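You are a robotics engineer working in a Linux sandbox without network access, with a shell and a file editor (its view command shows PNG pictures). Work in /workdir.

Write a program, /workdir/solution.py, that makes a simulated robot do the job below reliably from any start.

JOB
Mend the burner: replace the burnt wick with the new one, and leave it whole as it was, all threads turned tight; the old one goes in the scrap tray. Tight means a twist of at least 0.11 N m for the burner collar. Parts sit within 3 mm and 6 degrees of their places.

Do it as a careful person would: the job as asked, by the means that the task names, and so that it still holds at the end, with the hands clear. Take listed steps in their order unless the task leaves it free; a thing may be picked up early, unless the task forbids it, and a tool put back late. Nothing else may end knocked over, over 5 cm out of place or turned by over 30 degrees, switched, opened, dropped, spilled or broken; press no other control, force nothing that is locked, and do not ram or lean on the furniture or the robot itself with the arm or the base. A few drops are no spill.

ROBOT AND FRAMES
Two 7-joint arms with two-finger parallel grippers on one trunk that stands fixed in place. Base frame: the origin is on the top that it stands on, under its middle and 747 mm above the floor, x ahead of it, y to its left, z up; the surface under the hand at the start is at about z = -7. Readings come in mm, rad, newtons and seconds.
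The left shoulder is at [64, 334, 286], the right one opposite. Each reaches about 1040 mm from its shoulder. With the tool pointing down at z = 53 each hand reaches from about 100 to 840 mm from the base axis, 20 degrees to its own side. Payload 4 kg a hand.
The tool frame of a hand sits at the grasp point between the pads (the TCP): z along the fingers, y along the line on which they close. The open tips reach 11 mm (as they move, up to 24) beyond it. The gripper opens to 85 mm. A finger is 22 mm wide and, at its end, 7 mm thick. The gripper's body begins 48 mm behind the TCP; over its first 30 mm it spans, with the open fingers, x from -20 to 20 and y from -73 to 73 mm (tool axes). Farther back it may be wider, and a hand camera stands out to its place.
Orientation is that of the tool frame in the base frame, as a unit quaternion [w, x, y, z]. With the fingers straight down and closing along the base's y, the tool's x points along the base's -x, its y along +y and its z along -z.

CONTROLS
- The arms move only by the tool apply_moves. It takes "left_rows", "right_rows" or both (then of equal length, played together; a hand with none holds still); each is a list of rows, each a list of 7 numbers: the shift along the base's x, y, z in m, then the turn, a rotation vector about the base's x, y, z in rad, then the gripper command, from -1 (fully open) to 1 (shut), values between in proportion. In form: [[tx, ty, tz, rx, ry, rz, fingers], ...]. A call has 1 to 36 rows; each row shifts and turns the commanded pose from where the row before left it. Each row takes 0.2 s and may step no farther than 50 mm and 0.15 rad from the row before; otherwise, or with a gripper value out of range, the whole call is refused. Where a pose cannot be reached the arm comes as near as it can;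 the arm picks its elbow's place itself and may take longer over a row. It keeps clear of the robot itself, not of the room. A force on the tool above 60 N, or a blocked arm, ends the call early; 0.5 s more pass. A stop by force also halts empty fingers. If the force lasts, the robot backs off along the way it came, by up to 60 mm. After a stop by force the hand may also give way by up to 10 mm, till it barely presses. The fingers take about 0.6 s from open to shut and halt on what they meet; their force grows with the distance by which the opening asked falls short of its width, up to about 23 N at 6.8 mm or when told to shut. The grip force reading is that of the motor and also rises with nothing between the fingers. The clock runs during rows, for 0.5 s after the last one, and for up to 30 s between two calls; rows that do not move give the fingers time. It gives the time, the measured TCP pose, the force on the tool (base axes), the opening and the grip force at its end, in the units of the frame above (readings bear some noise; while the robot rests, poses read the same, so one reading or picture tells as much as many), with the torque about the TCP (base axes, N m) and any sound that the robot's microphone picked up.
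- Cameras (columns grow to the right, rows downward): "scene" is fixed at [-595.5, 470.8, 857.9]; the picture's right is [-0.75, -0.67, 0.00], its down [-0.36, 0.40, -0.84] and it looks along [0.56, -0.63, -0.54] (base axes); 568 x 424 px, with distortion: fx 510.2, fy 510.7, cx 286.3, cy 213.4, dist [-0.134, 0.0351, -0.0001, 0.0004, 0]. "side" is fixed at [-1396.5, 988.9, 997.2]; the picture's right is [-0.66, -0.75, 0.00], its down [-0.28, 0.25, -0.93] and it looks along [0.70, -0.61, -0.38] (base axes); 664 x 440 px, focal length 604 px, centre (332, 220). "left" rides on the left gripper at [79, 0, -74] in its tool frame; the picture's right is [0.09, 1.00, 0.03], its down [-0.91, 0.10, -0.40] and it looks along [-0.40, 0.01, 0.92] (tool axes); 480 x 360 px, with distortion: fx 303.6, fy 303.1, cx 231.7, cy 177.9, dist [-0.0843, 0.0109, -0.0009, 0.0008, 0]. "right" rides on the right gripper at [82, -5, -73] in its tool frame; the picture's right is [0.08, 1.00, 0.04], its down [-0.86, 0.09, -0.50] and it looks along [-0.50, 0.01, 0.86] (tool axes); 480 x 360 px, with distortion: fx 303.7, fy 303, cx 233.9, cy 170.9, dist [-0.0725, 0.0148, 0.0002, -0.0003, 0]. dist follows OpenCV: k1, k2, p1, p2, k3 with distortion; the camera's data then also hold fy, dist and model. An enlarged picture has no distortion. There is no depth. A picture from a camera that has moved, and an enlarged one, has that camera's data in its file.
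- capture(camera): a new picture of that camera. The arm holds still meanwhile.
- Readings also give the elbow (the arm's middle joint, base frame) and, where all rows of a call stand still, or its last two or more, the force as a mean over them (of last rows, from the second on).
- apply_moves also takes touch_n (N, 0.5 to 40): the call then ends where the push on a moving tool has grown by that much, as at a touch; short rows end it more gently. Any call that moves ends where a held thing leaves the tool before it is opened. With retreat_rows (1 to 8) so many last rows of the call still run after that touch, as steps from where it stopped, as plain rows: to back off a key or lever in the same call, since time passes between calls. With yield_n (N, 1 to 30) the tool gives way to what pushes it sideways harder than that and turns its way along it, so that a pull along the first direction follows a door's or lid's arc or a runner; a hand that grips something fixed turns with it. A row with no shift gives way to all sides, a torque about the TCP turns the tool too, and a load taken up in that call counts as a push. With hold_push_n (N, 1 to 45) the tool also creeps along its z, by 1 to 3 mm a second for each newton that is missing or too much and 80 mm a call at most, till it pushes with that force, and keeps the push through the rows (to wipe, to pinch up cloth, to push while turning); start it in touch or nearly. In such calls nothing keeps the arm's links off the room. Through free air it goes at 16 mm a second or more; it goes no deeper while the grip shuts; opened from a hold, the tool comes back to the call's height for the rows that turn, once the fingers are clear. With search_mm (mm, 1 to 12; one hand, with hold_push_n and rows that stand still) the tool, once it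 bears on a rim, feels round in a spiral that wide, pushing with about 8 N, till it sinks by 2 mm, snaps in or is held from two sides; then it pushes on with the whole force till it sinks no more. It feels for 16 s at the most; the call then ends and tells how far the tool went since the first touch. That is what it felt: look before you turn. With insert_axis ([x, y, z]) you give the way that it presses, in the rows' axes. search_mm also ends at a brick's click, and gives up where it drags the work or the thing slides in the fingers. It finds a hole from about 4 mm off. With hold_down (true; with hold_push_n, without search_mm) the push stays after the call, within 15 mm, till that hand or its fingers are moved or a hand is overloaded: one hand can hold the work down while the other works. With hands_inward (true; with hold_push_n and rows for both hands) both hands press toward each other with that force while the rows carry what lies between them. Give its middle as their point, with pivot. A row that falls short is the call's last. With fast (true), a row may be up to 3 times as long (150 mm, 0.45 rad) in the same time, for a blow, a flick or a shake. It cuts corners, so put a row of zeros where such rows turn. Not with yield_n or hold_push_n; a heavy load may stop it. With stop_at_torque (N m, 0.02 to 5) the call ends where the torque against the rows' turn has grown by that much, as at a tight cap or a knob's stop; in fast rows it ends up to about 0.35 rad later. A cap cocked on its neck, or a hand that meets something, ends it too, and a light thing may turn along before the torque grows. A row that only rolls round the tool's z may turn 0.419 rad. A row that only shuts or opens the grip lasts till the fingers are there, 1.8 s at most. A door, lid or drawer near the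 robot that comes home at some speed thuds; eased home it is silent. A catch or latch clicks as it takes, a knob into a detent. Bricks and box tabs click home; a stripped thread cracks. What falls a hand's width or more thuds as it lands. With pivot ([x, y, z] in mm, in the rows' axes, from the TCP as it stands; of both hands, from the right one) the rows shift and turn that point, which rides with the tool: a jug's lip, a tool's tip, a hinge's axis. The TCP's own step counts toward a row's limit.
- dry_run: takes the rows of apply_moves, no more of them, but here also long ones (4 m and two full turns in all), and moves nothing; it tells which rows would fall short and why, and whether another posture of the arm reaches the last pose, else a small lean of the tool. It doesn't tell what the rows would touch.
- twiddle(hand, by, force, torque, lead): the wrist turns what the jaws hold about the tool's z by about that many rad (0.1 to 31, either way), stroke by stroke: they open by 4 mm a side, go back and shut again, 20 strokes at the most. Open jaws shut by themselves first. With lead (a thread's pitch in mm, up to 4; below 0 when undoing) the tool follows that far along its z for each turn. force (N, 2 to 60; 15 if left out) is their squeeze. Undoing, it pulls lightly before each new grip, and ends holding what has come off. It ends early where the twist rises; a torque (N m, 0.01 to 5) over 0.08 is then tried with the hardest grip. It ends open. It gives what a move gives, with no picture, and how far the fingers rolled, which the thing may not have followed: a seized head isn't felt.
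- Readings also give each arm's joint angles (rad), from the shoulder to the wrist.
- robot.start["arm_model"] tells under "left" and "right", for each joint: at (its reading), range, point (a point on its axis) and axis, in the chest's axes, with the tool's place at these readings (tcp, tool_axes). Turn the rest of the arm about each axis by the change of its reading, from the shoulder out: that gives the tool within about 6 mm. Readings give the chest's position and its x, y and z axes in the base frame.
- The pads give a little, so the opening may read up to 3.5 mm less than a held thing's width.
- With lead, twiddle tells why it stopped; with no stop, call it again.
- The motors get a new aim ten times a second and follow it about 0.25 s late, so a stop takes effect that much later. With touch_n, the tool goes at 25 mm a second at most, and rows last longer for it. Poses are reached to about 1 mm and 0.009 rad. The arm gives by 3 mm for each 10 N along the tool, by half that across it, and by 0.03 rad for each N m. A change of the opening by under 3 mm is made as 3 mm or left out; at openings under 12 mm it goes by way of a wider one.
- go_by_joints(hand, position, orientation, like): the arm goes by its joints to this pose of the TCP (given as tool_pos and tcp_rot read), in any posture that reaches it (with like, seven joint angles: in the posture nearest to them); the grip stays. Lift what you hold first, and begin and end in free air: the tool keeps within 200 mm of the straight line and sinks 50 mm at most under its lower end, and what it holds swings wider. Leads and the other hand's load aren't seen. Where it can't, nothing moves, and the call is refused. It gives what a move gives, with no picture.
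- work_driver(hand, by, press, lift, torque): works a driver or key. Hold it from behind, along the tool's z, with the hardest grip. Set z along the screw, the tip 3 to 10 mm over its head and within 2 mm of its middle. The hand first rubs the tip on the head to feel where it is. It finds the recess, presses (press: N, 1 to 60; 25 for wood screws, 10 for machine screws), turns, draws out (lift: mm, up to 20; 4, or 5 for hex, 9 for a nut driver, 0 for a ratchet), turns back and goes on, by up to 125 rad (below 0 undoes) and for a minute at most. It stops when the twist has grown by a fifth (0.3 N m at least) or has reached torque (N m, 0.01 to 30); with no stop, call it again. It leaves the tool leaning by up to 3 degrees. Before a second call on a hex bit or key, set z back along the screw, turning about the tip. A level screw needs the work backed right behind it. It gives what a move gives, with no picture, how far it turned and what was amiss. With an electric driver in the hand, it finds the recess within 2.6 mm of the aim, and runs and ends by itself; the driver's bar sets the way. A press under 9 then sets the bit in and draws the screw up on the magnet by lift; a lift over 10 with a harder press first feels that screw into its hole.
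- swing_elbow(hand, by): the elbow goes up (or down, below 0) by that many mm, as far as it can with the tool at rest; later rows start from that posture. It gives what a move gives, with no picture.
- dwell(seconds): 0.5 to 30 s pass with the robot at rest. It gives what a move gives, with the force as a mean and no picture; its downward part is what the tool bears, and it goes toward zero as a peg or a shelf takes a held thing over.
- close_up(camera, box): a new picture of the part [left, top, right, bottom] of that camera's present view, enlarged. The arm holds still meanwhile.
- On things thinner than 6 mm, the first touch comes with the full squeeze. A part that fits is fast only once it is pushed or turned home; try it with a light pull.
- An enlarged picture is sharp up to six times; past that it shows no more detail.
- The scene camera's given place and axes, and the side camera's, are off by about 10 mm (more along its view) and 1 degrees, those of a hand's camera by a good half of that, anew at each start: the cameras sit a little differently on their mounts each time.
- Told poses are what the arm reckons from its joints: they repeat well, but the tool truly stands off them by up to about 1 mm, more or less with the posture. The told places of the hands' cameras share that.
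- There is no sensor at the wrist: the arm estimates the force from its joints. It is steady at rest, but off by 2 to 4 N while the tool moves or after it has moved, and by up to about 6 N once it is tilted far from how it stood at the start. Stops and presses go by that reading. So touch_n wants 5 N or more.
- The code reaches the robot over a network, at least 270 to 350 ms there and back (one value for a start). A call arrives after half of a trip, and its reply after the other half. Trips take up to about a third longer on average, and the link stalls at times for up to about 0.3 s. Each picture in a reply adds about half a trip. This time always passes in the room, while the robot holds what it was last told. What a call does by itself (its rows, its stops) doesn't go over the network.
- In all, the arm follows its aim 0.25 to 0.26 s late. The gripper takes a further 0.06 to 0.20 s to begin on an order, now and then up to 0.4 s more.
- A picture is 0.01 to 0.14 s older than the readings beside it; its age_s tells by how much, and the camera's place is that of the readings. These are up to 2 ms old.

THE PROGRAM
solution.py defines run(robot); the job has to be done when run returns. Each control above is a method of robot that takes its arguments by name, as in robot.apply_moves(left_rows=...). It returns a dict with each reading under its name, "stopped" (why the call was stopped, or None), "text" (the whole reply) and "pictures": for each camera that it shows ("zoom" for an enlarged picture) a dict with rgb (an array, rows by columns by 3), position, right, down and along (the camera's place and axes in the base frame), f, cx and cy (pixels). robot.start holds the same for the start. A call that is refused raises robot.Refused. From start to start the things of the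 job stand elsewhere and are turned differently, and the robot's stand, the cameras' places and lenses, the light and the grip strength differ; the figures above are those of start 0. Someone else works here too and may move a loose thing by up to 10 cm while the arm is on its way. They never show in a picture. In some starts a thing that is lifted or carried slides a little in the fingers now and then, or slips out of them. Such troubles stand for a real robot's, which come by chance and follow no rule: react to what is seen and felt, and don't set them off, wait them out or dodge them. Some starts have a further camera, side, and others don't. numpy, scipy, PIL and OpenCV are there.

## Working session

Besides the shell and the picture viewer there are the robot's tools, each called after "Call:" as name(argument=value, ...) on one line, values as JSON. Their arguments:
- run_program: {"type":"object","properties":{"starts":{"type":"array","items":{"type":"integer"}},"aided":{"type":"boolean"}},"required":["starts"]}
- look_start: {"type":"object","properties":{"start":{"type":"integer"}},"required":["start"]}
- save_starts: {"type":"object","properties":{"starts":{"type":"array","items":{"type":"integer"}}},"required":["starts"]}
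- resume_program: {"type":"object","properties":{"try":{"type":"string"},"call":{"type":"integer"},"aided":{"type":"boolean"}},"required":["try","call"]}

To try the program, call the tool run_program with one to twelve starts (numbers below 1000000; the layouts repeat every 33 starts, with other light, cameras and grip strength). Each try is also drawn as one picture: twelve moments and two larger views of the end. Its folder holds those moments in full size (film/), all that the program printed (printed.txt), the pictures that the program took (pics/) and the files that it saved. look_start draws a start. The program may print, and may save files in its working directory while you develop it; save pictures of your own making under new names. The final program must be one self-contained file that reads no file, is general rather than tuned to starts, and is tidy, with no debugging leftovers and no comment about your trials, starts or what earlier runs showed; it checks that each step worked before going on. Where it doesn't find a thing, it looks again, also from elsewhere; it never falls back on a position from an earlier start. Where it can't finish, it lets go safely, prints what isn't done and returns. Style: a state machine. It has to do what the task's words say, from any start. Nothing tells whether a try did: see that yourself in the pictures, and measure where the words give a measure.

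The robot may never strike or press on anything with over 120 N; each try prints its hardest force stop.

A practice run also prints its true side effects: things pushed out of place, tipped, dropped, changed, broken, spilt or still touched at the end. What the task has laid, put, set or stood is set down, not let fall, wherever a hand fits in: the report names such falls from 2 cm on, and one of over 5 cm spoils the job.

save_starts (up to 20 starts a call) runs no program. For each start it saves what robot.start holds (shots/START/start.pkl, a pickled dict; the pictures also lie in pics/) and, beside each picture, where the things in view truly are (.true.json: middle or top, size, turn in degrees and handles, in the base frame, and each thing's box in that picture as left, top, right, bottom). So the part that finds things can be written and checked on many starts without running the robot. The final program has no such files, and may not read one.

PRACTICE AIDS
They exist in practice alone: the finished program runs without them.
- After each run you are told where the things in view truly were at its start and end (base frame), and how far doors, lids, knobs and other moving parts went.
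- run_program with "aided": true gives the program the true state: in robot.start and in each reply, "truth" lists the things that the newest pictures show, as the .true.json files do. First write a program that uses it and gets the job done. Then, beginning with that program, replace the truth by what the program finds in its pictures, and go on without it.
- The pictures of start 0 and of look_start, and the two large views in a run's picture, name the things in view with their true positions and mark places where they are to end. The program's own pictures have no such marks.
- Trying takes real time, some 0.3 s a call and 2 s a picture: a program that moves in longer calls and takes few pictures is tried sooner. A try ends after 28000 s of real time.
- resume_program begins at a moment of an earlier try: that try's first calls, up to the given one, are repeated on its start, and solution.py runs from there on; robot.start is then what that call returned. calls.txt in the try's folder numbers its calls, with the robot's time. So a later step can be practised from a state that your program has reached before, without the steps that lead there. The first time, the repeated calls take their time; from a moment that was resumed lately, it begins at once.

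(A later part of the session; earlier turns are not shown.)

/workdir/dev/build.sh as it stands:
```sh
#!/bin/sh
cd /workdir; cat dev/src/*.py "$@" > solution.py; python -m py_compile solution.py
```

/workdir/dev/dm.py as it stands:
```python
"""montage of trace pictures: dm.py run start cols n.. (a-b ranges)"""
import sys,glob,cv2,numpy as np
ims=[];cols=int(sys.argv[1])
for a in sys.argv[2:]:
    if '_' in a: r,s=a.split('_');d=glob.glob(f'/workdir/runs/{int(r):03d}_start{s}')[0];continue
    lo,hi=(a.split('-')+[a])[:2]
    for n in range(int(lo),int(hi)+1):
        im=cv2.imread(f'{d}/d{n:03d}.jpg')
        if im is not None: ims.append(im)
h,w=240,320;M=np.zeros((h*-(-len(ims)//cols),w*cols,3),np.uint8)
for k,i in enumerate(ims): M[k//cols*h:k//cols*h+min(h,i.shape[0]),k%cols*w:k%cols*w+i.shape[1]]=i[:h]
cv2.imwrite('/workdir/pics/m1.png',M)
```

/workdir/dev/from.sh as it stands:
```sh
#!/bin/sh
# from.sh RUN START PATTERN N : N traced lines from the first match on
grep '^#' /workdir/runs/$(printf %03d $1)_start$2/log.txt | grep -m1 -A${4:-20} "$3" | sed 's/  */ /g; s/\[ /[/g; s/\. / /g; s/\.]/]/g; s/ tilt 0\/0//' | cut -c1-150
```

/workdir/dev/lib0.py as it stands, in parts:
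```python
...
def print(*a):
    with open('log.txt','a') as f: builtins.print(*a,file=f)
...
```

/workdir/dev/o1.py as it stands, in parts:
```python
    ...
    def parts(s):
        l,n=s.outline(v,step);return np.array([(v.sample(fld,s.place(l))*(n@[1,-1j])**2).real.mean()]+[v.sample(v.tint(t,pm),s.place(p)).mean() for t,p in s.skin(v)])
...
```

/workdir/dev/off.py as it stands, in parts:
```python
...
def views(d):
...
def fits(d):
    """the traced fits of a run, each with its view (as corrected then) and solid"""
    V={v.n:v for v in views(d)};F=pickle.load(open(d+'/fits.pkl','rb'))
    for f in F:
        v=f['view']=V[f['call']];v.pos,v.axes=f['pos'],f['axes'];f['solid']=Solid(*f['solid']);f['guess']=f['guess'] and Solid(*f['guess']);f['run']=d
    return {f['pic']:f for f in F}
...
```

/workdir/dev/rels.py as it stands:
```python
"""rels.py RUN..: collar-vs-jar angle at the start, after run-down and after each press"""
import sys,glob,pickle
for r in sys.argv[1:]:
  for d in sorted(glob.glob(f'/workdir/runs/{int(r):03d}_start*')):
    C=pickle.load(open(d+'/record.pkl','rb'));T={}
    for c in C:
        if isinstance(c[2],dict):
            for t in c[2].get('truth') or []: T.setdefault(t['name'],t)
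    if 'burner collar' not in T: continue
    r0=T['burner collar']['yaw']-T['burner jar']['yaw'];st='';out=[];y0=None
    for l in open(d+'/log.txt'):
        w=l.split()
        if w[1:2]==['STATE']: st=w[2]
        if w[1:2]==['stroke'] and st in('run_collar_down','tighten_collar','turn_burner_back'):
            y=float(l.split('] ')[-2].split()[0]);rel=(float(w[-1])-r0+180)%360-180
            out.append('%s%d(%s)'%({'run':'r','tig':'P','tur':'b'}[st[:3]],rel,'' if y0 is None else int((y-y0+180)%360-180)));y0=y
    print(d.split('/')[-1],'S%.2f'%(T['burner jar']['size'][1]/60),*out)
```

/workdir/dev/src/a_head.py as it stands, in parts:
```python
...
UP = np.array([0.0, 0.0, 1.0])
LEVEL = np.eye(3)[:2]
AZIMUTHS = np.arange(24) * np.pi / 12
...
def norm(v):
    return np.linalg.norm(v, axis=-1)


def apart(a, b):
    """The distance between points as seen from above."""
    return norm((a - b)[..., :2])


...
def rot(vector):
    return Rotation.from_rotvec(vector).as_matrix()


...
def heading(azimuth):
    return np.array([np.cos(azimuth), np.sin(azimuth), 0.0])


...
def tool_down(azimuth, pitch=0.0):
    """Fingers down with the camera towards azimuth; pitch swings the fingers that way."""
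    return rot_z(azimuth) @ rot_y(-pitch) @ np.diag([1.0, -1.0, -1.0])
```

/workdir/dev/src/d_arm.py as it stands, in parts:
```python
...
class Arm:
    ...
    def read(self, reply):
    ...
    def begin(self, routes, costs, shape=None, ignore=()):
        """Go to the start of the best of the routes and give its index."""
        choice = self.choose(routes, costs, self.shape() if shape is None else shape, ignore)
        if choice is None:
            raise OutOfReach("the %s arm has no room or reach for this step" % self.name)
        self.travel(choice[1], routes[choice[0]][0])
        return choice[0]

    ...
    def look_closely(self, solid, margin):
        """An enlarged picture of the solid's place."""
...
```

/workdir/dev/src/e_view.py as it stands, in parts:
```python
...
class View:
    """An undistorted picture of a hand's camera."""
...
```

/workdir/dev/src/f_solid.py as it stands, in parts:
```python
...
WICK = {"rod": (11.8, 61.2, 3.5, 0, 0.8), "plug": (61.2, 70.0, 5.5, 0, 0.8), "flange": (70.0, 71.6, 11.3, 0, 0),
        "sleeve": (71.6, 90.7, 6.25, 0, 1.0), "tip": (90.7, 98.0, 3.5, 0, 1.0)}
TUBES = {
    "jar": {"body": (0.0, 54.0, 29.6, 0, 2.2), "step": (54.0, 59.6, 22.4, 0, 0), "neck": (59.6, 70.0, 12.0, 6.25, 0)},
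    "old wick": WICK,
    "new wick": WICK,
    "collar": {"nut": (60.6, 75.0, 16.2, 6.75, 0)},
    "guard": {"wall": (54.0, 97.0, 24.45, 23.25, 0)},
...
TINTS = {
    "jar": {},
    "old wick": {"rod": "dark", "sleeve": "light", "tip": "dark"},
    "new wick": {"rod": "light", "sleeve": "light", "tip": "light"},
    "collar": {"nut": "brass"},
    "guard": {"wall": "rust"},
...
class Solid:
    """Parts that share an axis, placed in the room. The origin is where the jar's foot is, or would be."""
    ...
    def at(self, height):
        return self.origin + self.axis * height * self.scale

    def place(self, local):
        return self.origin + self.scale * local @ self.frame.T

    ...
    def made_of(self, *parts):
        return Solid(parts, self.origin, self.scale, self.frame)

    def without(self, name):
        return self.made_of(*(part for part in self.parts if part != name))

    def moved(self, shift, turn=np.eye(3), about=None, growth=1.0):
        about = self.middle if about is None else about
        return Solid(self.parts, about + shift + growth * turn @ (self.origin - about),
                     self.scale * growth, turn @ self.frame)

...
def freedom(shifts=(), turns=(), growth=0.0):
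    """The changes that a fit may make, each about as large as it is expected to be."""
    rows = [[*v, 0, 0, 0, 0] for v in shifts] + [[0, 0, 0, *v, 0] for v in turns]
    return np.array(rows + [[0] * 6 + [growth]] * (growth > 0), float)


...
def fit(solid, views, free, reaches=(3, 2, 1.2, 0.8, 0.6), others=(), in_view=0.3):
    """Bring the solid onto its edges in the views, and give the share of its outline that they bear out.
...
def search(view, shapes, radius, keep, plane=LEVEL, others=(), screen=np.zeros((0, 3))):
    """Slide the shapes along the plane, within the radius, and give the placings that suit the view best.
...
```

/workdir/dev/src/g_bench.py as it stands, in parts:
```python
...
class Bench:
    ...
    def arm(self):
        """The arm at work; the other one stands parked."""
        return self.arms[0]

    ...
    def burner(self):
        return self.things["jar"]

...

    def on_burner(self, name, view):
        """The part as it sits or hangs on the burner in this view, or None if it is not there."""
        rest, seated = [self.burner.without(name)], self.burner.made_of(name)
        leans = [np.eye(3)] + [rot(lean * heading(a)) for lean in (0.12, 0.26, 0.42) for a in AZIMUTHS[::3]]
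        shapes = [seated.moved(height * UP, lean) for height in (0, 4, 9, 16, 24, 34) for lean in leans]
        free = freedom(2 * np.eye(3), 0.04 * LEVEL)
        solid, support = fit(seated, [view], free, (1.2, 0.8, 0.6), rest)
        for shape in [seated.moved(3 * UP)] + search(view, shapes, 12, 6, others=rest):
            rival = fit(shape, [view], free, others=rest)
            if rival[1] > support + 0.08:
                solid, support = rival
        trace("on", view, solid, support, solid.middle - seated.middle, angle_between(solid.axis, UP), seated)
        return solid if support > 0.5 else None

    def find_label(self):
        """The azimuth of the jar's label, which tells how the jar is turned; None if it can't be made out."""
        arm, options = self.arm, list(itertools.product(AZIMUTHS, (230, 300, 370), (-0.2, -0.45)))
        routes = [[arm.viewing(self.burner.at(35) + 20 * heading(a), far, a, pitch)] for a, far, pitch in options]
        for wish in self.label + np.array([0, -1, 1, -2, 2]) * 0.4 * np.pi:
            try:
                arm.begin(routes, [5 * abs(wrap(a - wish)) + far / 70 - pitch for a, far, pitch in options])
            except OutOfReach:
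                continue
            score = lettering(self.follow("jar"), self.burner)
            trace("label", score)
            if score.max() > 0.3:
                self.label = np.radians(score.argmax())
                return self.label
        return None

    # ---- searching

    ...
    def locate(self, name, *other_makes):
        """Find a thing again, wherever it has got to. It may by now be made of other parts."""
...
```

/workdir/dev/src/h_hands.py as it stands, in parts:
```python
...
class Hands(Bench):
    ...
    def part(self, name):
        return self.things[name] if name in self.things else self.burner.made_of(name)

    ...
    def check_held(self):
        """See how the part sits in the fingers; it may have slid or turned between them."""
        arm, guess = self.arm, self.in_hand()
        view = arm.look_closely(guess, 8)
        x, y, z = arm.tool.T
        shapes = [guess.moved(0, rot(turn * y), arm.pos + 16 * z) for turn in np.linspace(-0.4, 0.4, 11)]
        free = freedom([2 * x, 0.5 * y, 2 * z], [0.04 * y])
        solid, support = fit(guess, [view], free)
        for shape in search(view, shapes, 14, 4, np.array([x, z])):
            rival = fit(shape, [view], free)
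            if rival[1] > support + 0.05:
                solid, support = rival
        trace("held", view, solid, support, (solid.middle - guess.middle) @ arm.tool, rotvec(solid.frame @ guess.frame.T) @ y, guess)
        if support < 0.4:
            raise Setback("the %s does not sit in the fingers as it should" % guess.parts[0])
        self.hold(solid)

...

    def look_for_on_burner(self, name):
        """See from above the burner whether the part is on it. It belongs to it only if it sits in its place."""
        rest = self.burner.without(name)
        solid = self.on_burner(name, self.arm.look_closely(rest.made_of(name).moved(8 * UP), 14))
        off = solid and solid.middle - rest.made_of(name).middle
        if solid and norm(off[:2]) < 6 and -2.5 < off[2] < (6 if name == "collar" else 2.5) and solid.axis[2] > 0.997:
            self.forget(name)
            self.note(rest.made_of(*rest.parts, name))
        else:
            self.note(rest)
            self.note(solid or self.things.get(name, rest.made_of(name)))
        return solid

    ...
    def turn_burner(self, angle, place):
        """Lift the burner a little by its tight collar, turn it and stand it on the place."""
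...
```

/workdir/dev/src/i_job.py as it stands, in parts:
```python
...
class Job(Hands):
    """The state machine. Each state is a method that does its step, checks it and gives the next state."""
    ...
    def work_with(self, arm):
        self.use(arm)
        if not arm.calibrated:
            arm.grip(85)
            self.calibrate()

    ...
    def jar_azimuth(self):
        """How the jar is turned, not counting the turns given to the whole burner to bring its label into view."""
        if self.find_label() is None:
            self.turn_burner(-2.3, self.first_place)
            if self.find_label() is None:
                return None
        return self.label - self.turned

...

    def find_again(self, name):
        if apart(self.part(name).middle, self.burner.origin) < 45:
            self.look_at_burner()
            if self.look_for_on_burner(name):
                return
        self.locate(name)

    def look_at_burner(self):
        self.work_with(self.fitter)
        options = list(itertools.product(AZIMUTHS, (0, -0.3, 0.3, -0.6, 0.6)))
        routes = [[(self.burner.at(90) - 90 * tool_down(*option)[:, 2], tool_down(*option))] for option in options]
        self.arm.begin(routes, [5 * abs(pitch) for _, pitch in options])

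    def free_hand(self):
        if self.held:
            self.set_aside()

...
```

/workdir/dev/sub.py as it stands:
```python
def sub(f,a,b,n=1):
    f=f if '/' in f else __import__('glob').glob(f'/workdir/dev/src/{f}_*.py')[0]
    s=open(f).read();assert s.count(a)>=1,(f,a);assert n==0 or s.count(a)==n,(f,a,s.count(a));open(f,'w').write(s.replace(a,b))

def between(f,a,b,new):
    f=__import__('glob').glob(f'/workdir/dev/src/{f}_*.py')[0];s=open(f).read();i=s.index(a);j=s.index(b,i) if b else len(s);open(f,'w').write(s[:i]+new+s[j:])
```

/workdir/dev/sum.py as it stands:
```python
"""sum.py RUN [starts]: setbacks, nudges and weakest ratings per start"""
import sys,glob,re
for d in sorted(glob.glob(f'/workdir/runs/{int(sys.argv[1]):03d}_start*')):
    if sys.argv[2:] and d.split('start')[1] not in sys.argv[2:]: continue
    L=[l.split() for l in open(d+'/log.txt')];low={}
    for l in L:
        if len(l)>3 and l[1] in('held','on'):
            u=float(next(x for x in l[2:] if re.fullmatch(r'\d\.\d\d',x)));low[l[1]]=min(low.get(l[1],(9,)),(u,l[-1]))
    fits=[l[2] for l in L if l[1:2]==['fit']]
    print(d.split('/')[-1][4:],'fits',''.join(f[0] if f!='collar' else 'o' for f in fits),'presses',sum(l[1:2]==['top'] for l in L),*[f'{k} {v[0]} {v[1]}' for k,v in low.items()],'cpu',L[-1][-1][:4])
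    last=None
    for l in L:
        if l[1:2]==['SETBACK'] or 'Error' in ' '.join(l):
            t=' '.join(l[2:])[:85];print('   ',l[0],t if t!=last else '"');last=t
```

Call:
run_program(starts=[0,16,1,3,8,10,13,14,22,23,24,27], aided=true)

```text
start 0: the program ran to its end; ended at 1920 s after 867 calls; force stops 0; side effects: none; picture: runs/035_start0/film.png
truly, at the start (base frame, mm): burner jar middle [45.0, -189.0, 28.0], turned -104.0 degrees; new wick middle [-9.0, -544.0, 2.0], turned 118.0 degrees; wind guard middle [45.0, -189.0, 69.0], turned -104.0 degrees; snuffer cap middle [45.0, -189.0, 91.0], turned -104.0 degrees; scrap tray top [193.0, -90.0, -3.0], turned -104.0 degrees; leaflet middle [435.0, -317.0, 131.0], turned -77.0 degrees; mould carton middle [626.0, 137.0, 31.0], turned -100.0 degrees; thumb nut middle [449.0, 185.0, 17.0], turned -41.0 degrees; rubber pad middle [329.0, 167.0, 9.0], turned -44.0 degrees; thumb nut middle [413.0, 216.0, 17.0], turned -41.0 degrees; wooden block middle [329.0, 167.0, -1.0], turned -44.0 degrees
truly, at the end (base frame, mm): burner jar middle [45.0, -190.0, 28.0], turned -78.0 degrees; new wick middle [45.0, -189.0, 48.0], turned -51.0 degrees; wind guard middle [44.0, -189.0, 69.0], turned -119.0 degrees; snuffer cap middle [44.0, -189.0, 91.0], turned -60.0 degrees; burner collar middle [45.0, -190.0, 61.0], turned -100.0 degrees; burnt wick middle [202.0, -89.0, 6.0], turned -87.0 degrees; scrap tray top [193.0, -90.0, -3.0], turned -104.0 degrees
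The burner is mended and the burnt wick lies in the scrap tray.

start 16: the program ran to its end; ended at 1256 s after 643 calls; force stops 0; side effects: none; picture: runs/035_start16/film.png
truly, at the start (base frame, mm): burner jar middle [110.0, -51.0, 23.0], turned 2.0 degrees; new wick middle [119.0, -153.0, -1.0], turned -36.0 degrees; wind guard middle [110.0, -51.0, 60.0], turned 2.0 degrees; snuffer cap middle [110.0, -51.0, 80.0], turned 2.0 degrees; burner collar middle [110.0, -51.0, 53.0], turned 2.0 degrees; scrap tray top [213.0, 150.0, -5.0], turned -86.0 degrees; leaflet middle [410.0, -110.0, 128.0], turned -97.0 degrees; mould carton middle [575.0, 344.0, 28.0], turned -138.0 degrees; wick stand middle [192.0, -246.0, 10.0], turned -90.0 degrees; rubber pad middle [340.0, 301.0, 7.0], turned -96.0 degrees
truly, at the end (base frame, mm): burner jar middle [111.0, -52.0, 23.0], turned 2.0 degrees; new wick middle [110.0, -51.0, 41.0], turned -94.0 degrees; wind guard middle [110.0, -51.0, 60.0], turned -28.0 degrees; snuffer cap middle [110.0, -51.0, 80.0], turned 2.0 degrees; burner collar middle [111.0, -52.0, 53.0], turned -106.0 degrees; burnt wick middle [212.0, 163.0, 3.0], turned 167.0 degrees; scrap tray top [213.0, 150.0, -5.0], turned -86.0 degrees
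The burner is mended and the burnt wick lies in the scrap tray.

start 1: the program ran to its end; ended at 1224 s after 529 calls; force stops 0; side effects: none; picture: runs/035_start1/film.png
truly, at the start (base frame, mm): burner jar middle [34.0, -145.0, 27.0], turned -67.0 degrees; new wick middle [209.0, -226.0, 0.0], turned -173.0 degrees; wind guard middle [34.0, -145.0, 68.0], turned -67.0 degrees; snuffer cap middle [34.0, -145.0, 91.0], turned -67.0 degrees; burner collar middle [34.0, -145.0, 61.0], turned -67.0 degrees; scrap tray top [244.0, -29.0, -4.0], turned -95.0 degrees; leaflet middle [463.0, -185.0, 127.0], turned -81.0 degrees; wick stand middle [261.0, -419.0, 13.0], turned -34.0 degrees; rubber pad middle [367.0, 147.0, 7.0], turned -120.0 degrees; mould carton middle [608.0, 162.0, 27.0], turned -113.0 degrees; scrap tray middle [244.0, -29.0, 5.0], turned -95.0 degrees
truly, at the end (base frame, mm): burner jar middle [35.0, -146.0, 27.0], turned -68.0 degrees; new wick middle [35.0, -145.0, 48.0], turned -99.0 degrees; wind guard middle [35.0, -146.0, 68.0], turned -52.0 degrees; snuffer cap middle [35.0, -146.0, 91.0], turned -66.0 degrees; burner collar middle [35.0, -146.0, 61.0], turned -139.0 degrees; burnt wick middle [244.0, -15.0, 5.0], turned 4.0 degrees; scrap tray top [244.0, -29.0, -4.0], turned -95.0 degrees
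The burner is mended and the burnt wick lies in the scrap tray.

start 3: the program ran to its end; ended at 1153 s after 511 calls; force stops 0; side effects: none; picture: runs/035_start3/film.png
truly, at the start (base frame, mm): burner jar middle [166.0, -105.0, 30.0], turned -179.0 degrees; new wick middle [73.0, -181.0, 2.0], turned 2.0 degrees; wind guard middle [166.0, -105.0, 72.0], turned -179.0 degrees; snuffer cap middle [166.0, -105.0, 96.0], turned -179.0 degrees; scrap tray top [182.0, 90.0, -3.0], turned -77.0 degrees; leaflet middle [501.0, -12.0, 117.0], turned -100.0 degrees; wick stand middle [226.0, -208.0, 15.0], turned -69.0 degrees
truly, at the end (base frame, mm): burner jar middle [166.0, -105.0, 30.0], turned -177.0 degrees; new wick middle [165.0, -105.0, 51.0], turned 101.0 degrees; wind guard middle [165.0, -105.0, 72.0], turned -164.0 degrees; snuffer cap middle [164.0, -105.0, 95.0], turned -179.0 degrees; burner collar middle [166.0, -105.0, 64.0], turned 47.0 degrees; burnt wick middle [177.0, 104.0, 7.0], turned -76.0 degrees; scrap tray top [182.0, 90.0, -3.0], turned -77.0 degrees
The burner is mended and the burnt wick lies in the scrap tray.

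start 8: the program ran to its end; ended at 1082 s after 500 calls; force stops 0; side effects: none; picture: runs/035_start8/film.png
truly, at the start (base frame, mm): burner jar middle [67.0, -106.0, 29.0], turned -132.0 degrees; new wick middle [273.0, -85.0, 4.0], turned 40.0 degrees; wind guard middle [67.0, -106.0, 69.0], turned -132.0 degrees; snuffer cap middle [67.0, -106.0, 90.0], turned -132.0 degrees; burner collar middle [67.0, -106.0, 61.0], turned -132.0 degrees; scrap tray top [230.0, 162.0, -1.0], turned -87.0 degrees; leaflet middle [427.0, -69.0, 128.0], turned -83.0 degrees
truly, at the end (base frame, mm): burner jar middle [66.0, -107.0, 29.0], turned -149.0 degrees; new wick middle [66.0, -107.0, 49.0], turned -103.0 degrees; wind guard middle [66.0, -107.0, 69.0], turned -137.0 degrees; snuffer cap middle [65.0, -107.0, 90.0], turned -120.0 degrees; burner collar middle [66.0, -107.0, 61.0], turned 126.0 degrees; burnt wick middle [231.0, 175.0, 8.0], turned -4.0 degrees; scrap tray top [230.0, 162.0, -1.0], turned -87.0 degrees
The burner is mended and the burnt wick lies in the scrap tray.

start 10: the program ran to its end; ended at 1041 s after 483 calls; force stops 0; side effects: none; picture: runs/035_start10/film.png
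truly, at the start (base frame, mm): burner jar middle [267.0, -93.0, 35.0], turned -69.0 degrees; new wick middle [161.0, -57.0, 8.0], turned 82.0 degrees; wind guard middle [267.0, -93.0, 78.0], turned -69.0 degrees; snuffer cap middle [267.0, -93.0, 101.0], turned -69.0 degrees; burner collar middle [267.0, -93.0, 70.0], turned -69.0 degrees; burnt wick middle [267.0, -93.0, 57.0], turned -69.0 degrees; scrap tray top [189.0, 168.0, 3.0], turned -73.0 degrees; leaflet middle [397.0, 143.0, 136.0], turned -74.0 degrees; wick stand middle [207.0, -268.0, 20.0], turned -28.0 degrees
truly, at the end (base frame, mm): burner jar middle [267.0, -93.0, 35.0], turned -69.0 degrees; new wick middle [267.0, -93.0, 57.0], turned 96.0 degrees; wind guard middle [267.0, -93.0, 78.0], turned -35.0 degrees; snuffer cap middle [267.0, -93.0, 101.0], turned -85.0 degrees; burner collar middle [267.0, -93.0, 70.0], turned -147.0 degrees; burnt wick middle [186.0, 181.0, 12.0], turned -161.0 degrees; scrap tray top [190.0, 168.0, 3.0], turned -73.0 degrees
The burner is mended and the burnt wick lies in the scrap tray.

start 13: the program ran to its end; ended at 1245 s after 603 calls; force stops 0; side effects: none; picture: runs/035_start13/film.png
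truly, at the start (base frame, mm): 
truly, at the end (base frame, mm): burner jar middle [172.0, -149.0, 32.0], turned -133.0 degrees; new wick middle [172.0, -149.0, 52.0], turned -84.0 degrees; wind guard middle [172.0, -149.0, 72.0], turned 143.0 degrees; snuffer cap middle [172.0, -149.0, 95.0], turned -145.0 degrees; burner collar middle [172.0, -149.0, 65.0], turned 149.0 degrees; burnt wick middle [263.0, 55.0, 10.0], turned -90.0 degrees; scrap tray top [262.0, 42.0, 1.0], turned -83.0 degrees
The burner is mended and the burnt wick lies in the scrap tray.

start 14: the program ran to its end; ended at 1286 s after 579 calls; force stops 0; side effects: none; picture: runs/035_start14/film.png
truly, at the start (base frame, mm): burner jar middle [153.0, -207.0, 27.0], turned -64.0 degrees; new wick middle [365.0, -298.0, 3.0], turned 4.0 degrees; wind guard middle [153.0, -207.0, 63.0], turned -64.0 degrees; snuffer cap middle [153.0, -207.0, 83.0], turned -64.0 degrees; burnt wick middle [153.0, -207.0, 45.0], turned -64.0 degrees; scrap tray top [272.0, 77.0, -1.0], turned -97.0 degrees; leaflet middle [497.0, 2.0, 130.0], turned -86.0 degrees; scrap tray middle [272.0, 77.0, 8.0], turned -97.0 degrees
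truly, at the end (base frame, mm): burner jar middle [153.0, -207.0, 27.0], turned -46.0 degrees; new wick middle [153.0, -208.0, 45.0], turned 90.0 degrees; wind guard middle [153.0, -208.0, 63.0], turned -79.0 degrees; snuffer cap middle [153.0, -208.0, 83.0], turned -63.0 degrees; burner collar middle [153.0, -207.0, 56.0], turned -62.0 degrees; burnt wick middle [273.0, 92.0, 7.0], turned 176.0 degrees; scrap tray top [273.0, 77.0, -1.0], turned -97.0 degrees
The burner is mended and the burnt wick lies in the scrap tray.

start 22: the program ran to its end; ended at 1025 s after 458 calls; force stops 0; side effects: none; picture: runs/035_start22/film.png
truly, at the start (base frame, mm): burner jar middle [112.0, -105.0, 26.0], turned -35.0 degrees; new wick middle [209.0, -264.0, 2.0], turned 83.0 degrees; wind guard middle [112.0, -105.0, 63.0], turned -35.0 degrees; snuffer cap middle [112.0, -105.0, 83.0], turned -35.0 degrees; scrap tray top [253.0, -23.0, -2.0], turned -91.0 degrees; leaflet middle [477.0, -155.0, 123.0], turned -85.0 degrees; scrap tray middle [253.0, -23.0, 6.0], turned -91.0 degrees; mould carton middle [613.0, 127.0, 32.0], turned -139.0 degrees; rubber pad middle [394.0, 161.0, 10.0], turned -97.0 degrees; wooden block middle [394.0, 161.0, 0.0], turned -97.0 degrees; wick stand middle [109.0, -487.0, 13.0], turned -50.0 degrees
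truly, at the end (base frame, mm): burner jar middle [113.0, -105.0, 26.0], turned -35.0 degrees; wind guard middle [113.0, -104.0, 63.0], turned -20.0 degrees; snuffer cap middle [113.0, -104.0, 83.0], turned -51.0 degrees; burner collar middle [113.0, -105.0, 56.0], turned -105.0 degrees; burnt wick middle [252.0, -10.0, 6.0], turned 90.0 degrees; scrap tray top [253.0, -23.0, -2.0], turned -91.0 degrees
The burner is mended and the burnt wick lies in the scrap tray.

start 23: the program ran to its end; ended at 1517 s after 718 calls; force stops 0; side effects: none; picture: runs/035_start23/film.png
truly, at the start (base frame, mm): burner jar middle [123.0, -51.0, 30.0], turned -79.0 degrees; new wick middle [287.0, -69.0, 5.0], turned 59.0 degrees; wind guard middle [123.0, -51.0, 67.0], turned -79.0 degrees; snuffer cap middle [123.0, -51.0, 88.0], turned -79.0 degrees; scrap tray top [260.0, 103.0, 1.0], turned -84.0 degrees; wick stand middle [311.0, -299.0, 16.0], turned -119.0 degrees; leaflet middle [533.0, -44.0, 125.0], turned -67.0 degrees; scrap tray middle [260.0, 103.0, 9.0], turned -84.0 degrees; rubber pad middle [347.0, 344.0, 13.0], turned -81.0 degrees; wooden block middle [347.0, 344.0, 3.0], turned -81.0 degrees
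truly, at the end (base frame, mm): burner jar middle [123.0, -51.0, 30.0], turned -79.0 degrees; new wick middle [122.0, -51.0, 48.0], turned -91.0 degrees; wind guard middle [123.0, -51.0, 67.0], turned -86.0 degrees; snuffer cap middle [123.0, -51.0, 88.0], turned -80.0 degrees; burner collar middle [123.0, -51.0, 60.0], turned 127.0 degrees; burnt wick middle [261.0, 116.0, 9.0], turned 4.0 degrees; scrap tray top [260.0, 103.0, 1.0], turned -84.0 degrees
The burner is mended and the burnt wick lies in the scrap tray.

start 24: the program ran to its end; ended at 1084 s after 524 calls; force stops 0; side effects: none; picture: runs/035_start24/film.png
truly, at the start (base frame, mm): burner jar middle [202.0, -43.0, 27.0], turned -60.0 degrees; new wick middle [272.0, -155.0, 3.0], turned 1.0 degrees; wind guard middle [202.0, -43.0, 65.0], turned -60.0 degrees; snuffer cap middle [202.0, -43.0, 85.0], turned -60.0 degrees; burner collar middle [202.0, -43.0, 58.0], turned -60.0 degrees; scrap tray top [241.0, 133.0, -2.0], turned -90.0 degrees; leaflet middle [452.0, 15.0, 131.0], turned -84.0 degrees; scrap tray middle [241.0, 133.0, 6.0], turned -90.0 degrees; rubber pad middle [340.0, 362.0, 10.0], turned -85.0 degrees; mould carton middle [556.0, 402.0, 31.0], turned -98.0 degrees; wick stand middle [206.0, -215.0, 14.0], turned -49.0 degrees; thumb nut middle [390.0, 468.0, 18.0], turned -75.0 degrees
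truly, at the end (base frame, mm): burner jar middle [202.0, -42.0, 27.0], turned -60.0 degrees; new wick middle [202.0, -43.0, 46.0], turned -43.0 degrees; wind guard middle [202.0, -42.0, 65.0], turned -45.0 degrees; snuffer cap middle [202.0, -42.0, 85.0], turned -60.0 degrees; burner collar middle [202.0, -42.0, 58.0], turned 161.0 degrees; burnt wick middle [242.0, 146.0, 7.0], turned -179.0 degrees; scrap tray top [241.0, 133.0, -2.0], turned -90.0 degrees
The burner is mended and the burnt wick lies in the scrap tray.

start 27: the program ran to its end; ended at 1196 s after 552 calls; force stops 0; side effects: none; picture: runs/035_start27/film.png
truly, at the start (base frame, mm): burner jar middle [236.0, -7.0, 28.0], turned -170.0 degrees; new wick middle [152.0, 19.0, 4.0], turned -173.0 degrees; wind guard middle [236.0, -7.0, 64.0], turned -170.0 degrees; snuffer cap middle [236.0, -7.0, 84.0], turned -170.0 degrees; burnt wick middle [236.0, -7.0, 46.0], turned -170.0 degrees; scrap tray top [197.0, 182.0, 0.0], turned -76.0 degrees; leaflet middle [451.0, 160.0, 132.0], turned -81.0 degrees; wick stand middle [187.0, -269.0, 15.0], turned -76.0 degrees; scrap tray middle [197.0, 182.0, 8.0], turned -76.0 degrees; rubber pad middle [282.0, 408.0, 12.0], turned -81.0 degrees; wooden block middle [282.0, 408.0, 2.0], turned -81.0 degrees
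truly, at the end (base frame, mm): burner jar middle [236.0, -7.0, 28.0], turned -167.0 degrees; new wick middle [236.0, -6.0, 46.0], turned -49.0 degrees; wind guard middle [236.0, -7.0, 64.0], turned -166.0 degrees; snuffer cap middle [236.0, -6.0, 84.0], turned -154.0 degrees; burner collar middle [236.0, -7.0, 57.0], turned -148.0 degrees; burnt wick middle [194.0, 195.0, 8.0], turned -152.0 degrees; scrap tray top [197.0, 182.0, 0.0], turned -76.0 degrees
The burner is mended and the burnt wick lies in the scrap tray.
```

```bash
cd /workdir; cp -r dev/src bak/src035; python dev/sum.py 35; python dev/rels.py 35; grep -h " cal " runs/035_*/log.txt | sed 's/.*rms//; s/  */ /g; s/tilt.*//' | tr '\n' ';'
```

```text
start0 fits nogc presses 1 held 0.4 d93 on 0.78 d97 cpu 328.
    #462 unscrew_collar it found no way there; nothing moved
start1 fits nogc presses 1 held 0.49 d56 on 0.81 d60 cpu 229.
start10 fits nogc presses 1 held 0.51 d47 on 0.75 d63 cpu 133.
start13 fits nogc presses 1 held 0.63 d65 on 0.71 d68 cpu 228.
    #335 put_new_wick_in stopped in row 12 (left hand): the held thing left the tool; the comm
    #402 put_collar_on the collar is not where it was
start14 fits nogc presses 1 held 0.54 d51 on 0.82 d54 cpu 130.
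start16 fits nogc presses 1 held 0.56 d21 on 0.73 d59 cpu 118.
start22 fits nogc presses 1 held 0.55 d51 on 0.75 d55 cpu 170.
start23 fits nogc presses 7 held 0.5 d50 on 0.76 d54 cpu 121.
start24 fits nogc presses 1 held 0.56 d48 on 0.65 d51 cpu 151.
    #309 put_collar_on the collar is not where it was
start27 fits nnogc presses 1 held 0.49 d45 on 0.77 d50 cpu 152.
    #323 put_collar_on stopped in row 16 (left hand): the held thing left the tool; the comman
start3 fits nogc presses 1 held 0.64 d21 on 0.72 d51 cpu 141.
start8 fits nogc presses 1 held 0.55 d44 on 0.57 d47 cpu 116.
035_start0 S1.00 r-161() r73(-1) r-52(-2) r178(-1) r55(-2) r-6(-58) r-6(-120) r-6(-120) P-21(-32) b-21(0)
035_start1 S1.02 r43() r157(-10) r-62(-37) r-62(104) P-71(-31) b-71(-50)
035_start10 S1.05 r23() r132(-4) r-62(-66) r-62(111) P-78(-38) b-78(-9)
035_start13 S1.00 r-66() r-66(0) r-66(0) r-66(0) P-66(0) b-66(0)
035_start14 S0.90 r-139() r98(-2) r-26(-2) r-154(-1) r77(-2) r4(-48) r3(-119) r3(-120) P-16(-33) b-16(-17)
035_start16 S0.90 r126() r41(0) r-43(-1) r-129(0) r148(-2) r65(-3) r-19(-1) r-91(-11) r-90(-86) r-91(-86) r-91(-85) r-91(-85) P-109(-35) b-108(16)
035_start22 S0.90 r-3() r102(-2) r-61(-90) r-61(106) P-70(-62) b-70(26)
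035_start23 S0.93 r-157() r118(-1) r33(0) r-53(0) r-138(0) r138(0) r55(-1) r-30(-1) r-114(-3) r-134(-65) r-134(-83) r-134(-77) P-137(-1) P-145(-1) P-148(-4) P-149(-1) P-150(-2) P-152(-4) P-153(-8) b-154(-61) b-154(-61)
035_start24 S0.92 r40() r146(-4) r-106(-4) r-131(131) P-139(-21) b-139(-110)
035_start27 S0.90 r102() r-101(-3) r56(-2) r28(-167) r27(151) P20(-63) b19(82)
035_start3 S1.05 r25() r130(-1) r-121(-5) r-123(123) P-135(-30) b-136(-89)
035_start8 S0.97 r35() r141(-1) r-77(-41) r-78(109) P-85(-48) b-85(-48)
 0.19 err [-0.1 0.1 0.4] ; 0.24 err [ 0. -0.1 -0.3] ; 0.21 err [ 0.3 -0.3 0. ] ; 0.20 err [0.8 0.3 0.2] ; 0.20 err [ 0.2 -0.5 -0.4] ; 0.20 err [ 0.4 0.3 -0.2] ; 0.19 err [ 0. -0.6 0. ] ; 0.50 err [0.1 1.1 0.7] ; 0.19 err [-0.2 -0.2 -0.7] ; 0.20 err [0.1 0.5 0.2] ; 0.21 err [-0.2 0.5 0.2] ; 0.23 err [-0.2 0.1 0.8] ; 0.18 err [-0.7 -0.5 0.3] ;
```

```bash
cd /workdir && grep -h " label " runs/03[345]_*/log.txt | awk '$3>0.2 && $3<0.9 && $6!="None" {printf "%s:%d\n",$3,$6}' | sort | tr '\n' ' '; echo; dev/from.sh 35 24 "STATE put_collar_on" 6; grep -B3 -A2 "d93" runs/035_start0/log.txt | cut -c1-130; grep -i refused runs/035_*/log.txt | cut -c1-70 | uniq -c; python dev/dm.py 4 35_0 92-93 35_1 56 35_8 47
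```

```text
0.21:4 0.22:2 0.23:-4 0.23:2 0.24:-20 0.25:-2 0.26:-20 0.26:-3 0.26:2 0.27:-3 0.28:3 0.28:3 0.30:-4 0.31:-18 0.32:0 0.35:-3 0.36:-3 0.37:-20 0.39:-2 0.39:47 0.46:-2 0.49:-2 0.51:-1 0.52:-1 0.55:-1 0.55:-1 0.55:-2 0.59:0 0.61:0 0.63:-20 0.63:-3 0.63:-3 0.66:-2 0.67:0 0.67:1 0.70:-1 0.71:6 0.73:22 0.74:-2 0.75:-2 0.75:-2 0.79:-2 0.80:-1 0.80:-1 0.80:-3 0.82:-2 0.83:-1 0.83:-1 0.83:-2 0.83:-2 0.84:-2 0.84:-3 0.84:1 0.86:-1 0.86:-2 0.87:-1 0.88:-1 0.88:-2 0.88:-2 0.89:0 
#304 STATE put_collar_on left t 642.4 cpu 97
#309 see collar 1 [73 -131 1] 0.08 err [-13.1 54.8 0.5] d52
#309 SETBACK put_collar_on the collar is not where it was
#321 see jar 2 [202 -41 40] 0.57 err [-0.4 0.8 0.2] d53
#329 see collar 1 [86 -185 1] 0.87 err [0.1 1.1 0.5] d54
#337 see collar 1 [86 -185 1] 0.86 err [0.5 1 0.5] d55
#353 arms [(np.float64(-0.4), 'left'), (np.float64(1.4), 'right')]
#610  see new wick 1 [212.  63.   3.] 0.59 err [0.6 0.1 0.8] tilt 82/82 d92
#613  felt [ 0.7 -0.5 -2.5] [0.3 0.  1.8]
#615  grip new wick -0.5
#617  held new wick 0.40 [-0.5 -0.1  1.8] 0.5 err [-0.  -0.5 -0.7] tilt 82/83 d93
#620  held new wick 0.50 [-0.6  0.4  0.1] 0.7 err [-1.9 -1.  -1.1] tilt 2/1 d94
#622  see jar 1 [  43. -190.   28.] 0.64 err [0.5 0.4 0.4] tilt 0/0 d95
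      6 runs/035_start0/log.txt:  REFUSED go_by_joints it found no way there; 
      1 runs/035_start10/log.txt:  REFUSED go_by_joints it found no way there;
      1 runs/035_start27/log.txt:  REFUSED go_by_joints it found no way there;
      1 runs/035_start3/log.txt:  REFUSED go_by_joints it found no way there; 
```

View /workdir/pics/m1.png

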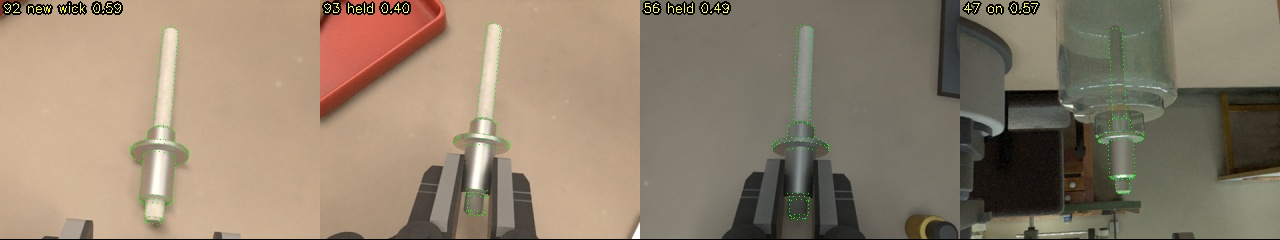

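```bash
cd /workdir && cat > dev/o_on.py <<'E'
exec(open('/workdir/dev/off.py').read())
import types
TUBES['head']={k:WICK[k] for k in('sleeve','tip')};TINTS['head']={}
if not os.path.exists('dev/on.pkl'):
  out=[]
  for d in sorted(glob.glob('runs/03[3-9]_start*')):
    if 'start13' in d: continue
    F=list(fits(d).values());jar=None
    for f in F:
        s=f['solid'];v={k:x for k,x in vars(f['view']).items() if k not in('truth','state')}
        if s.parts[0]=='jar': jar=s
        if f['kind']=='on' and 'wick' in s.parts[0]: out.append((d[6:]+'d%d'%f['pic'],v,jar.origin,jar.scale,bool(norm(np.array(f['truth']['centre'])-f['guess'].middle)<4)))
        elif s.parts==('jar',) and f['view'].gap>25 and f['u']>.4: out.append((d[6:]+'j%d'%f['pic'],v,jar.origin,jar.scale,False))
  pickle.dump(out,open('dev/on.pkl','wb'))
R={True:[],False:[]}
for n,vv,o,S,there in pickle.load(open('dev/on.pkl','rb')):
    v=View.__new__(View);vars(v).update(vv);job=Job.__new__(Job);job.things={'jar':Solid(['jar'],o,S)};got=[]
    trace=lambda k,v,s,u,*a:got.extend([s,u])
    job.on_burner('new wick',v);s,u=got
    R[there].append((round(float(fit(s.made_of('head'),[v],freedom(.1*LEVEL),(0.6,),[job.burner])[1]),2),round(float(u),2),n))
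for k in R: print(k,len(R[k]),sorted(R[k],reverse=not k)[:8])
E
python dev/o_on.py
```

```text
True 24 [(0.44, 0.57, '35_start8d47'), (0.55, 0.62, '33_start9d43'), (0.57, 0.63, '33_start12d59'), (0.61, 0.65, '35_start24d51'), (0.61, 0.67, '34_start7d43'), (0.62, 0.58, '33_start21d38'), (0.65, 0.71, '34_start6d46'), (0.69, 0.72, '35_start3d51')]
False 8 [(0.54, 0.61, '34_start15j57'), (0.51, 0.62, '34_start15j78'), (0.5, 0.59, '33_start17j57'), (0.49, 0.62, '33_start0j50'), (0.49, 0.6, '33_start0j48'), (0.45, 0.57, '34_start15j85'), (0.43, 0.59, '33_start0j46'), (0.42, 0.49, '33_start12j49')]
```

```bash
cd /workdir/dev && python - <<'E'
from sub import *
sub('h','        if support < 0.4:','        if support < (0.32 if guess.tubes == WICK else 0.45):')
between('g','    def on_burner(','        trace("on"','''    def on_burner(self, name, views):
        """The part as it sits or hangs on the burner in these views, or None if it is not there."""
        rest, seated = [self.burner.without(name)], self.burner.made_of(name)
        leans = [np.eye(3)] + [rot(lean * heading(a)) for lean in (0.12, 0.26, 0.42) for a in AZIMUTHS[::3]]
        shapes = [seated.moved(height * UP, lean) for height in (0, 4, 9, 16, 24, 34) for lean in leans]
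        free = freedom(2 * np.eye(3), 0.04 * LEVEL)
        solid, support = fit(seated, views, free, (1.2, 0.8, 0.6), rest)
        for shape in [seated.moved(3 * UP)] + [s for view in views for s in search(view, shapes, 12, 6, others=rest)]:
            rival = fit(shape, views, free, others=rest)
            if rival[1] > support + 0.08:
                solid, support = rival
''')
sub('g','trace("on", view, ','trace("on", views[-1], ')
sub('g','''    def find_label(self):
        """The azimuth of the jar's label, which tells how the jar is turned; None if it can't be made out."""
''','''    def find_label(self, least):
        """Note the azimuth of the jar's label, which tells how the jar is turned. False if too little of it is seen."""
''')
sub('g','''            if score.max() > 0.3:
                self.label = np.radians(score.argmax())
                return self.label
        return None
''','''            if score.max() > 0.3:
                self.label = np.radians(score.argmax())
            if score.max() > least:
                return True
        return False
''')
sub('i','''        if self.find_label() is None:
            self.turn_burner(-2.3, self.first_place)
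            if self.find_label() is None:
''','''        if not self.find_label(0.75):
            self.turn_burner(-2.3, self.first_place)
            if not self.find_label(0.75) and not self.find_label(0.4):
''')
between('h','    def look_for_on_burner(','        off = solid and','''    def look_at_seat(self, name):
        return self.arm.look_closely(self.burner.made_of(name).moved(8 * UP), 14)

    def look_for_on_burner(self, name, *earlier_views):
        """See from above the burner whether the part is on it. It belongs to it only if it sits in its place."""
        rest = self.burner.without(name)
        solid = self.on_burner(name, [*earlier_views, self.look_at_seat(name)])
''')
between('i','    def find_again(','    def free_hand(','''    def find_again(self, name):
        if apart(self.part(name).middle, self.burner.origin) < 45:
            first_side = self.go_over_burner(AZIMUTHS)
            view = self.look_at_seat(name)
            self.go_over_burner(first_side + AZIMUTHS[4:-3])
            if self.look_for_on_burner(name, view):
                return
        self.locate(name)

    def go_over_burner(self, azimuths):
        self.work_with(self.fitter)
        options = list(itertools.product(azimuths, (-0.3, 0, -0.6, 0.3, 0.6)))
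        routes = [[(self.burner.at(90) - 90 * tool_down(*option)[:, 2], tool_down(*option))] for option in options]
        return options[self.arm.begin(routes, [5 * abs(pitch + 0.2) for _, pitch in options])][0]

''')
E
cd ..; dev/build.sh dev/rec.py dev/trace.py dev/drop.py
```

```text
(no output)
```

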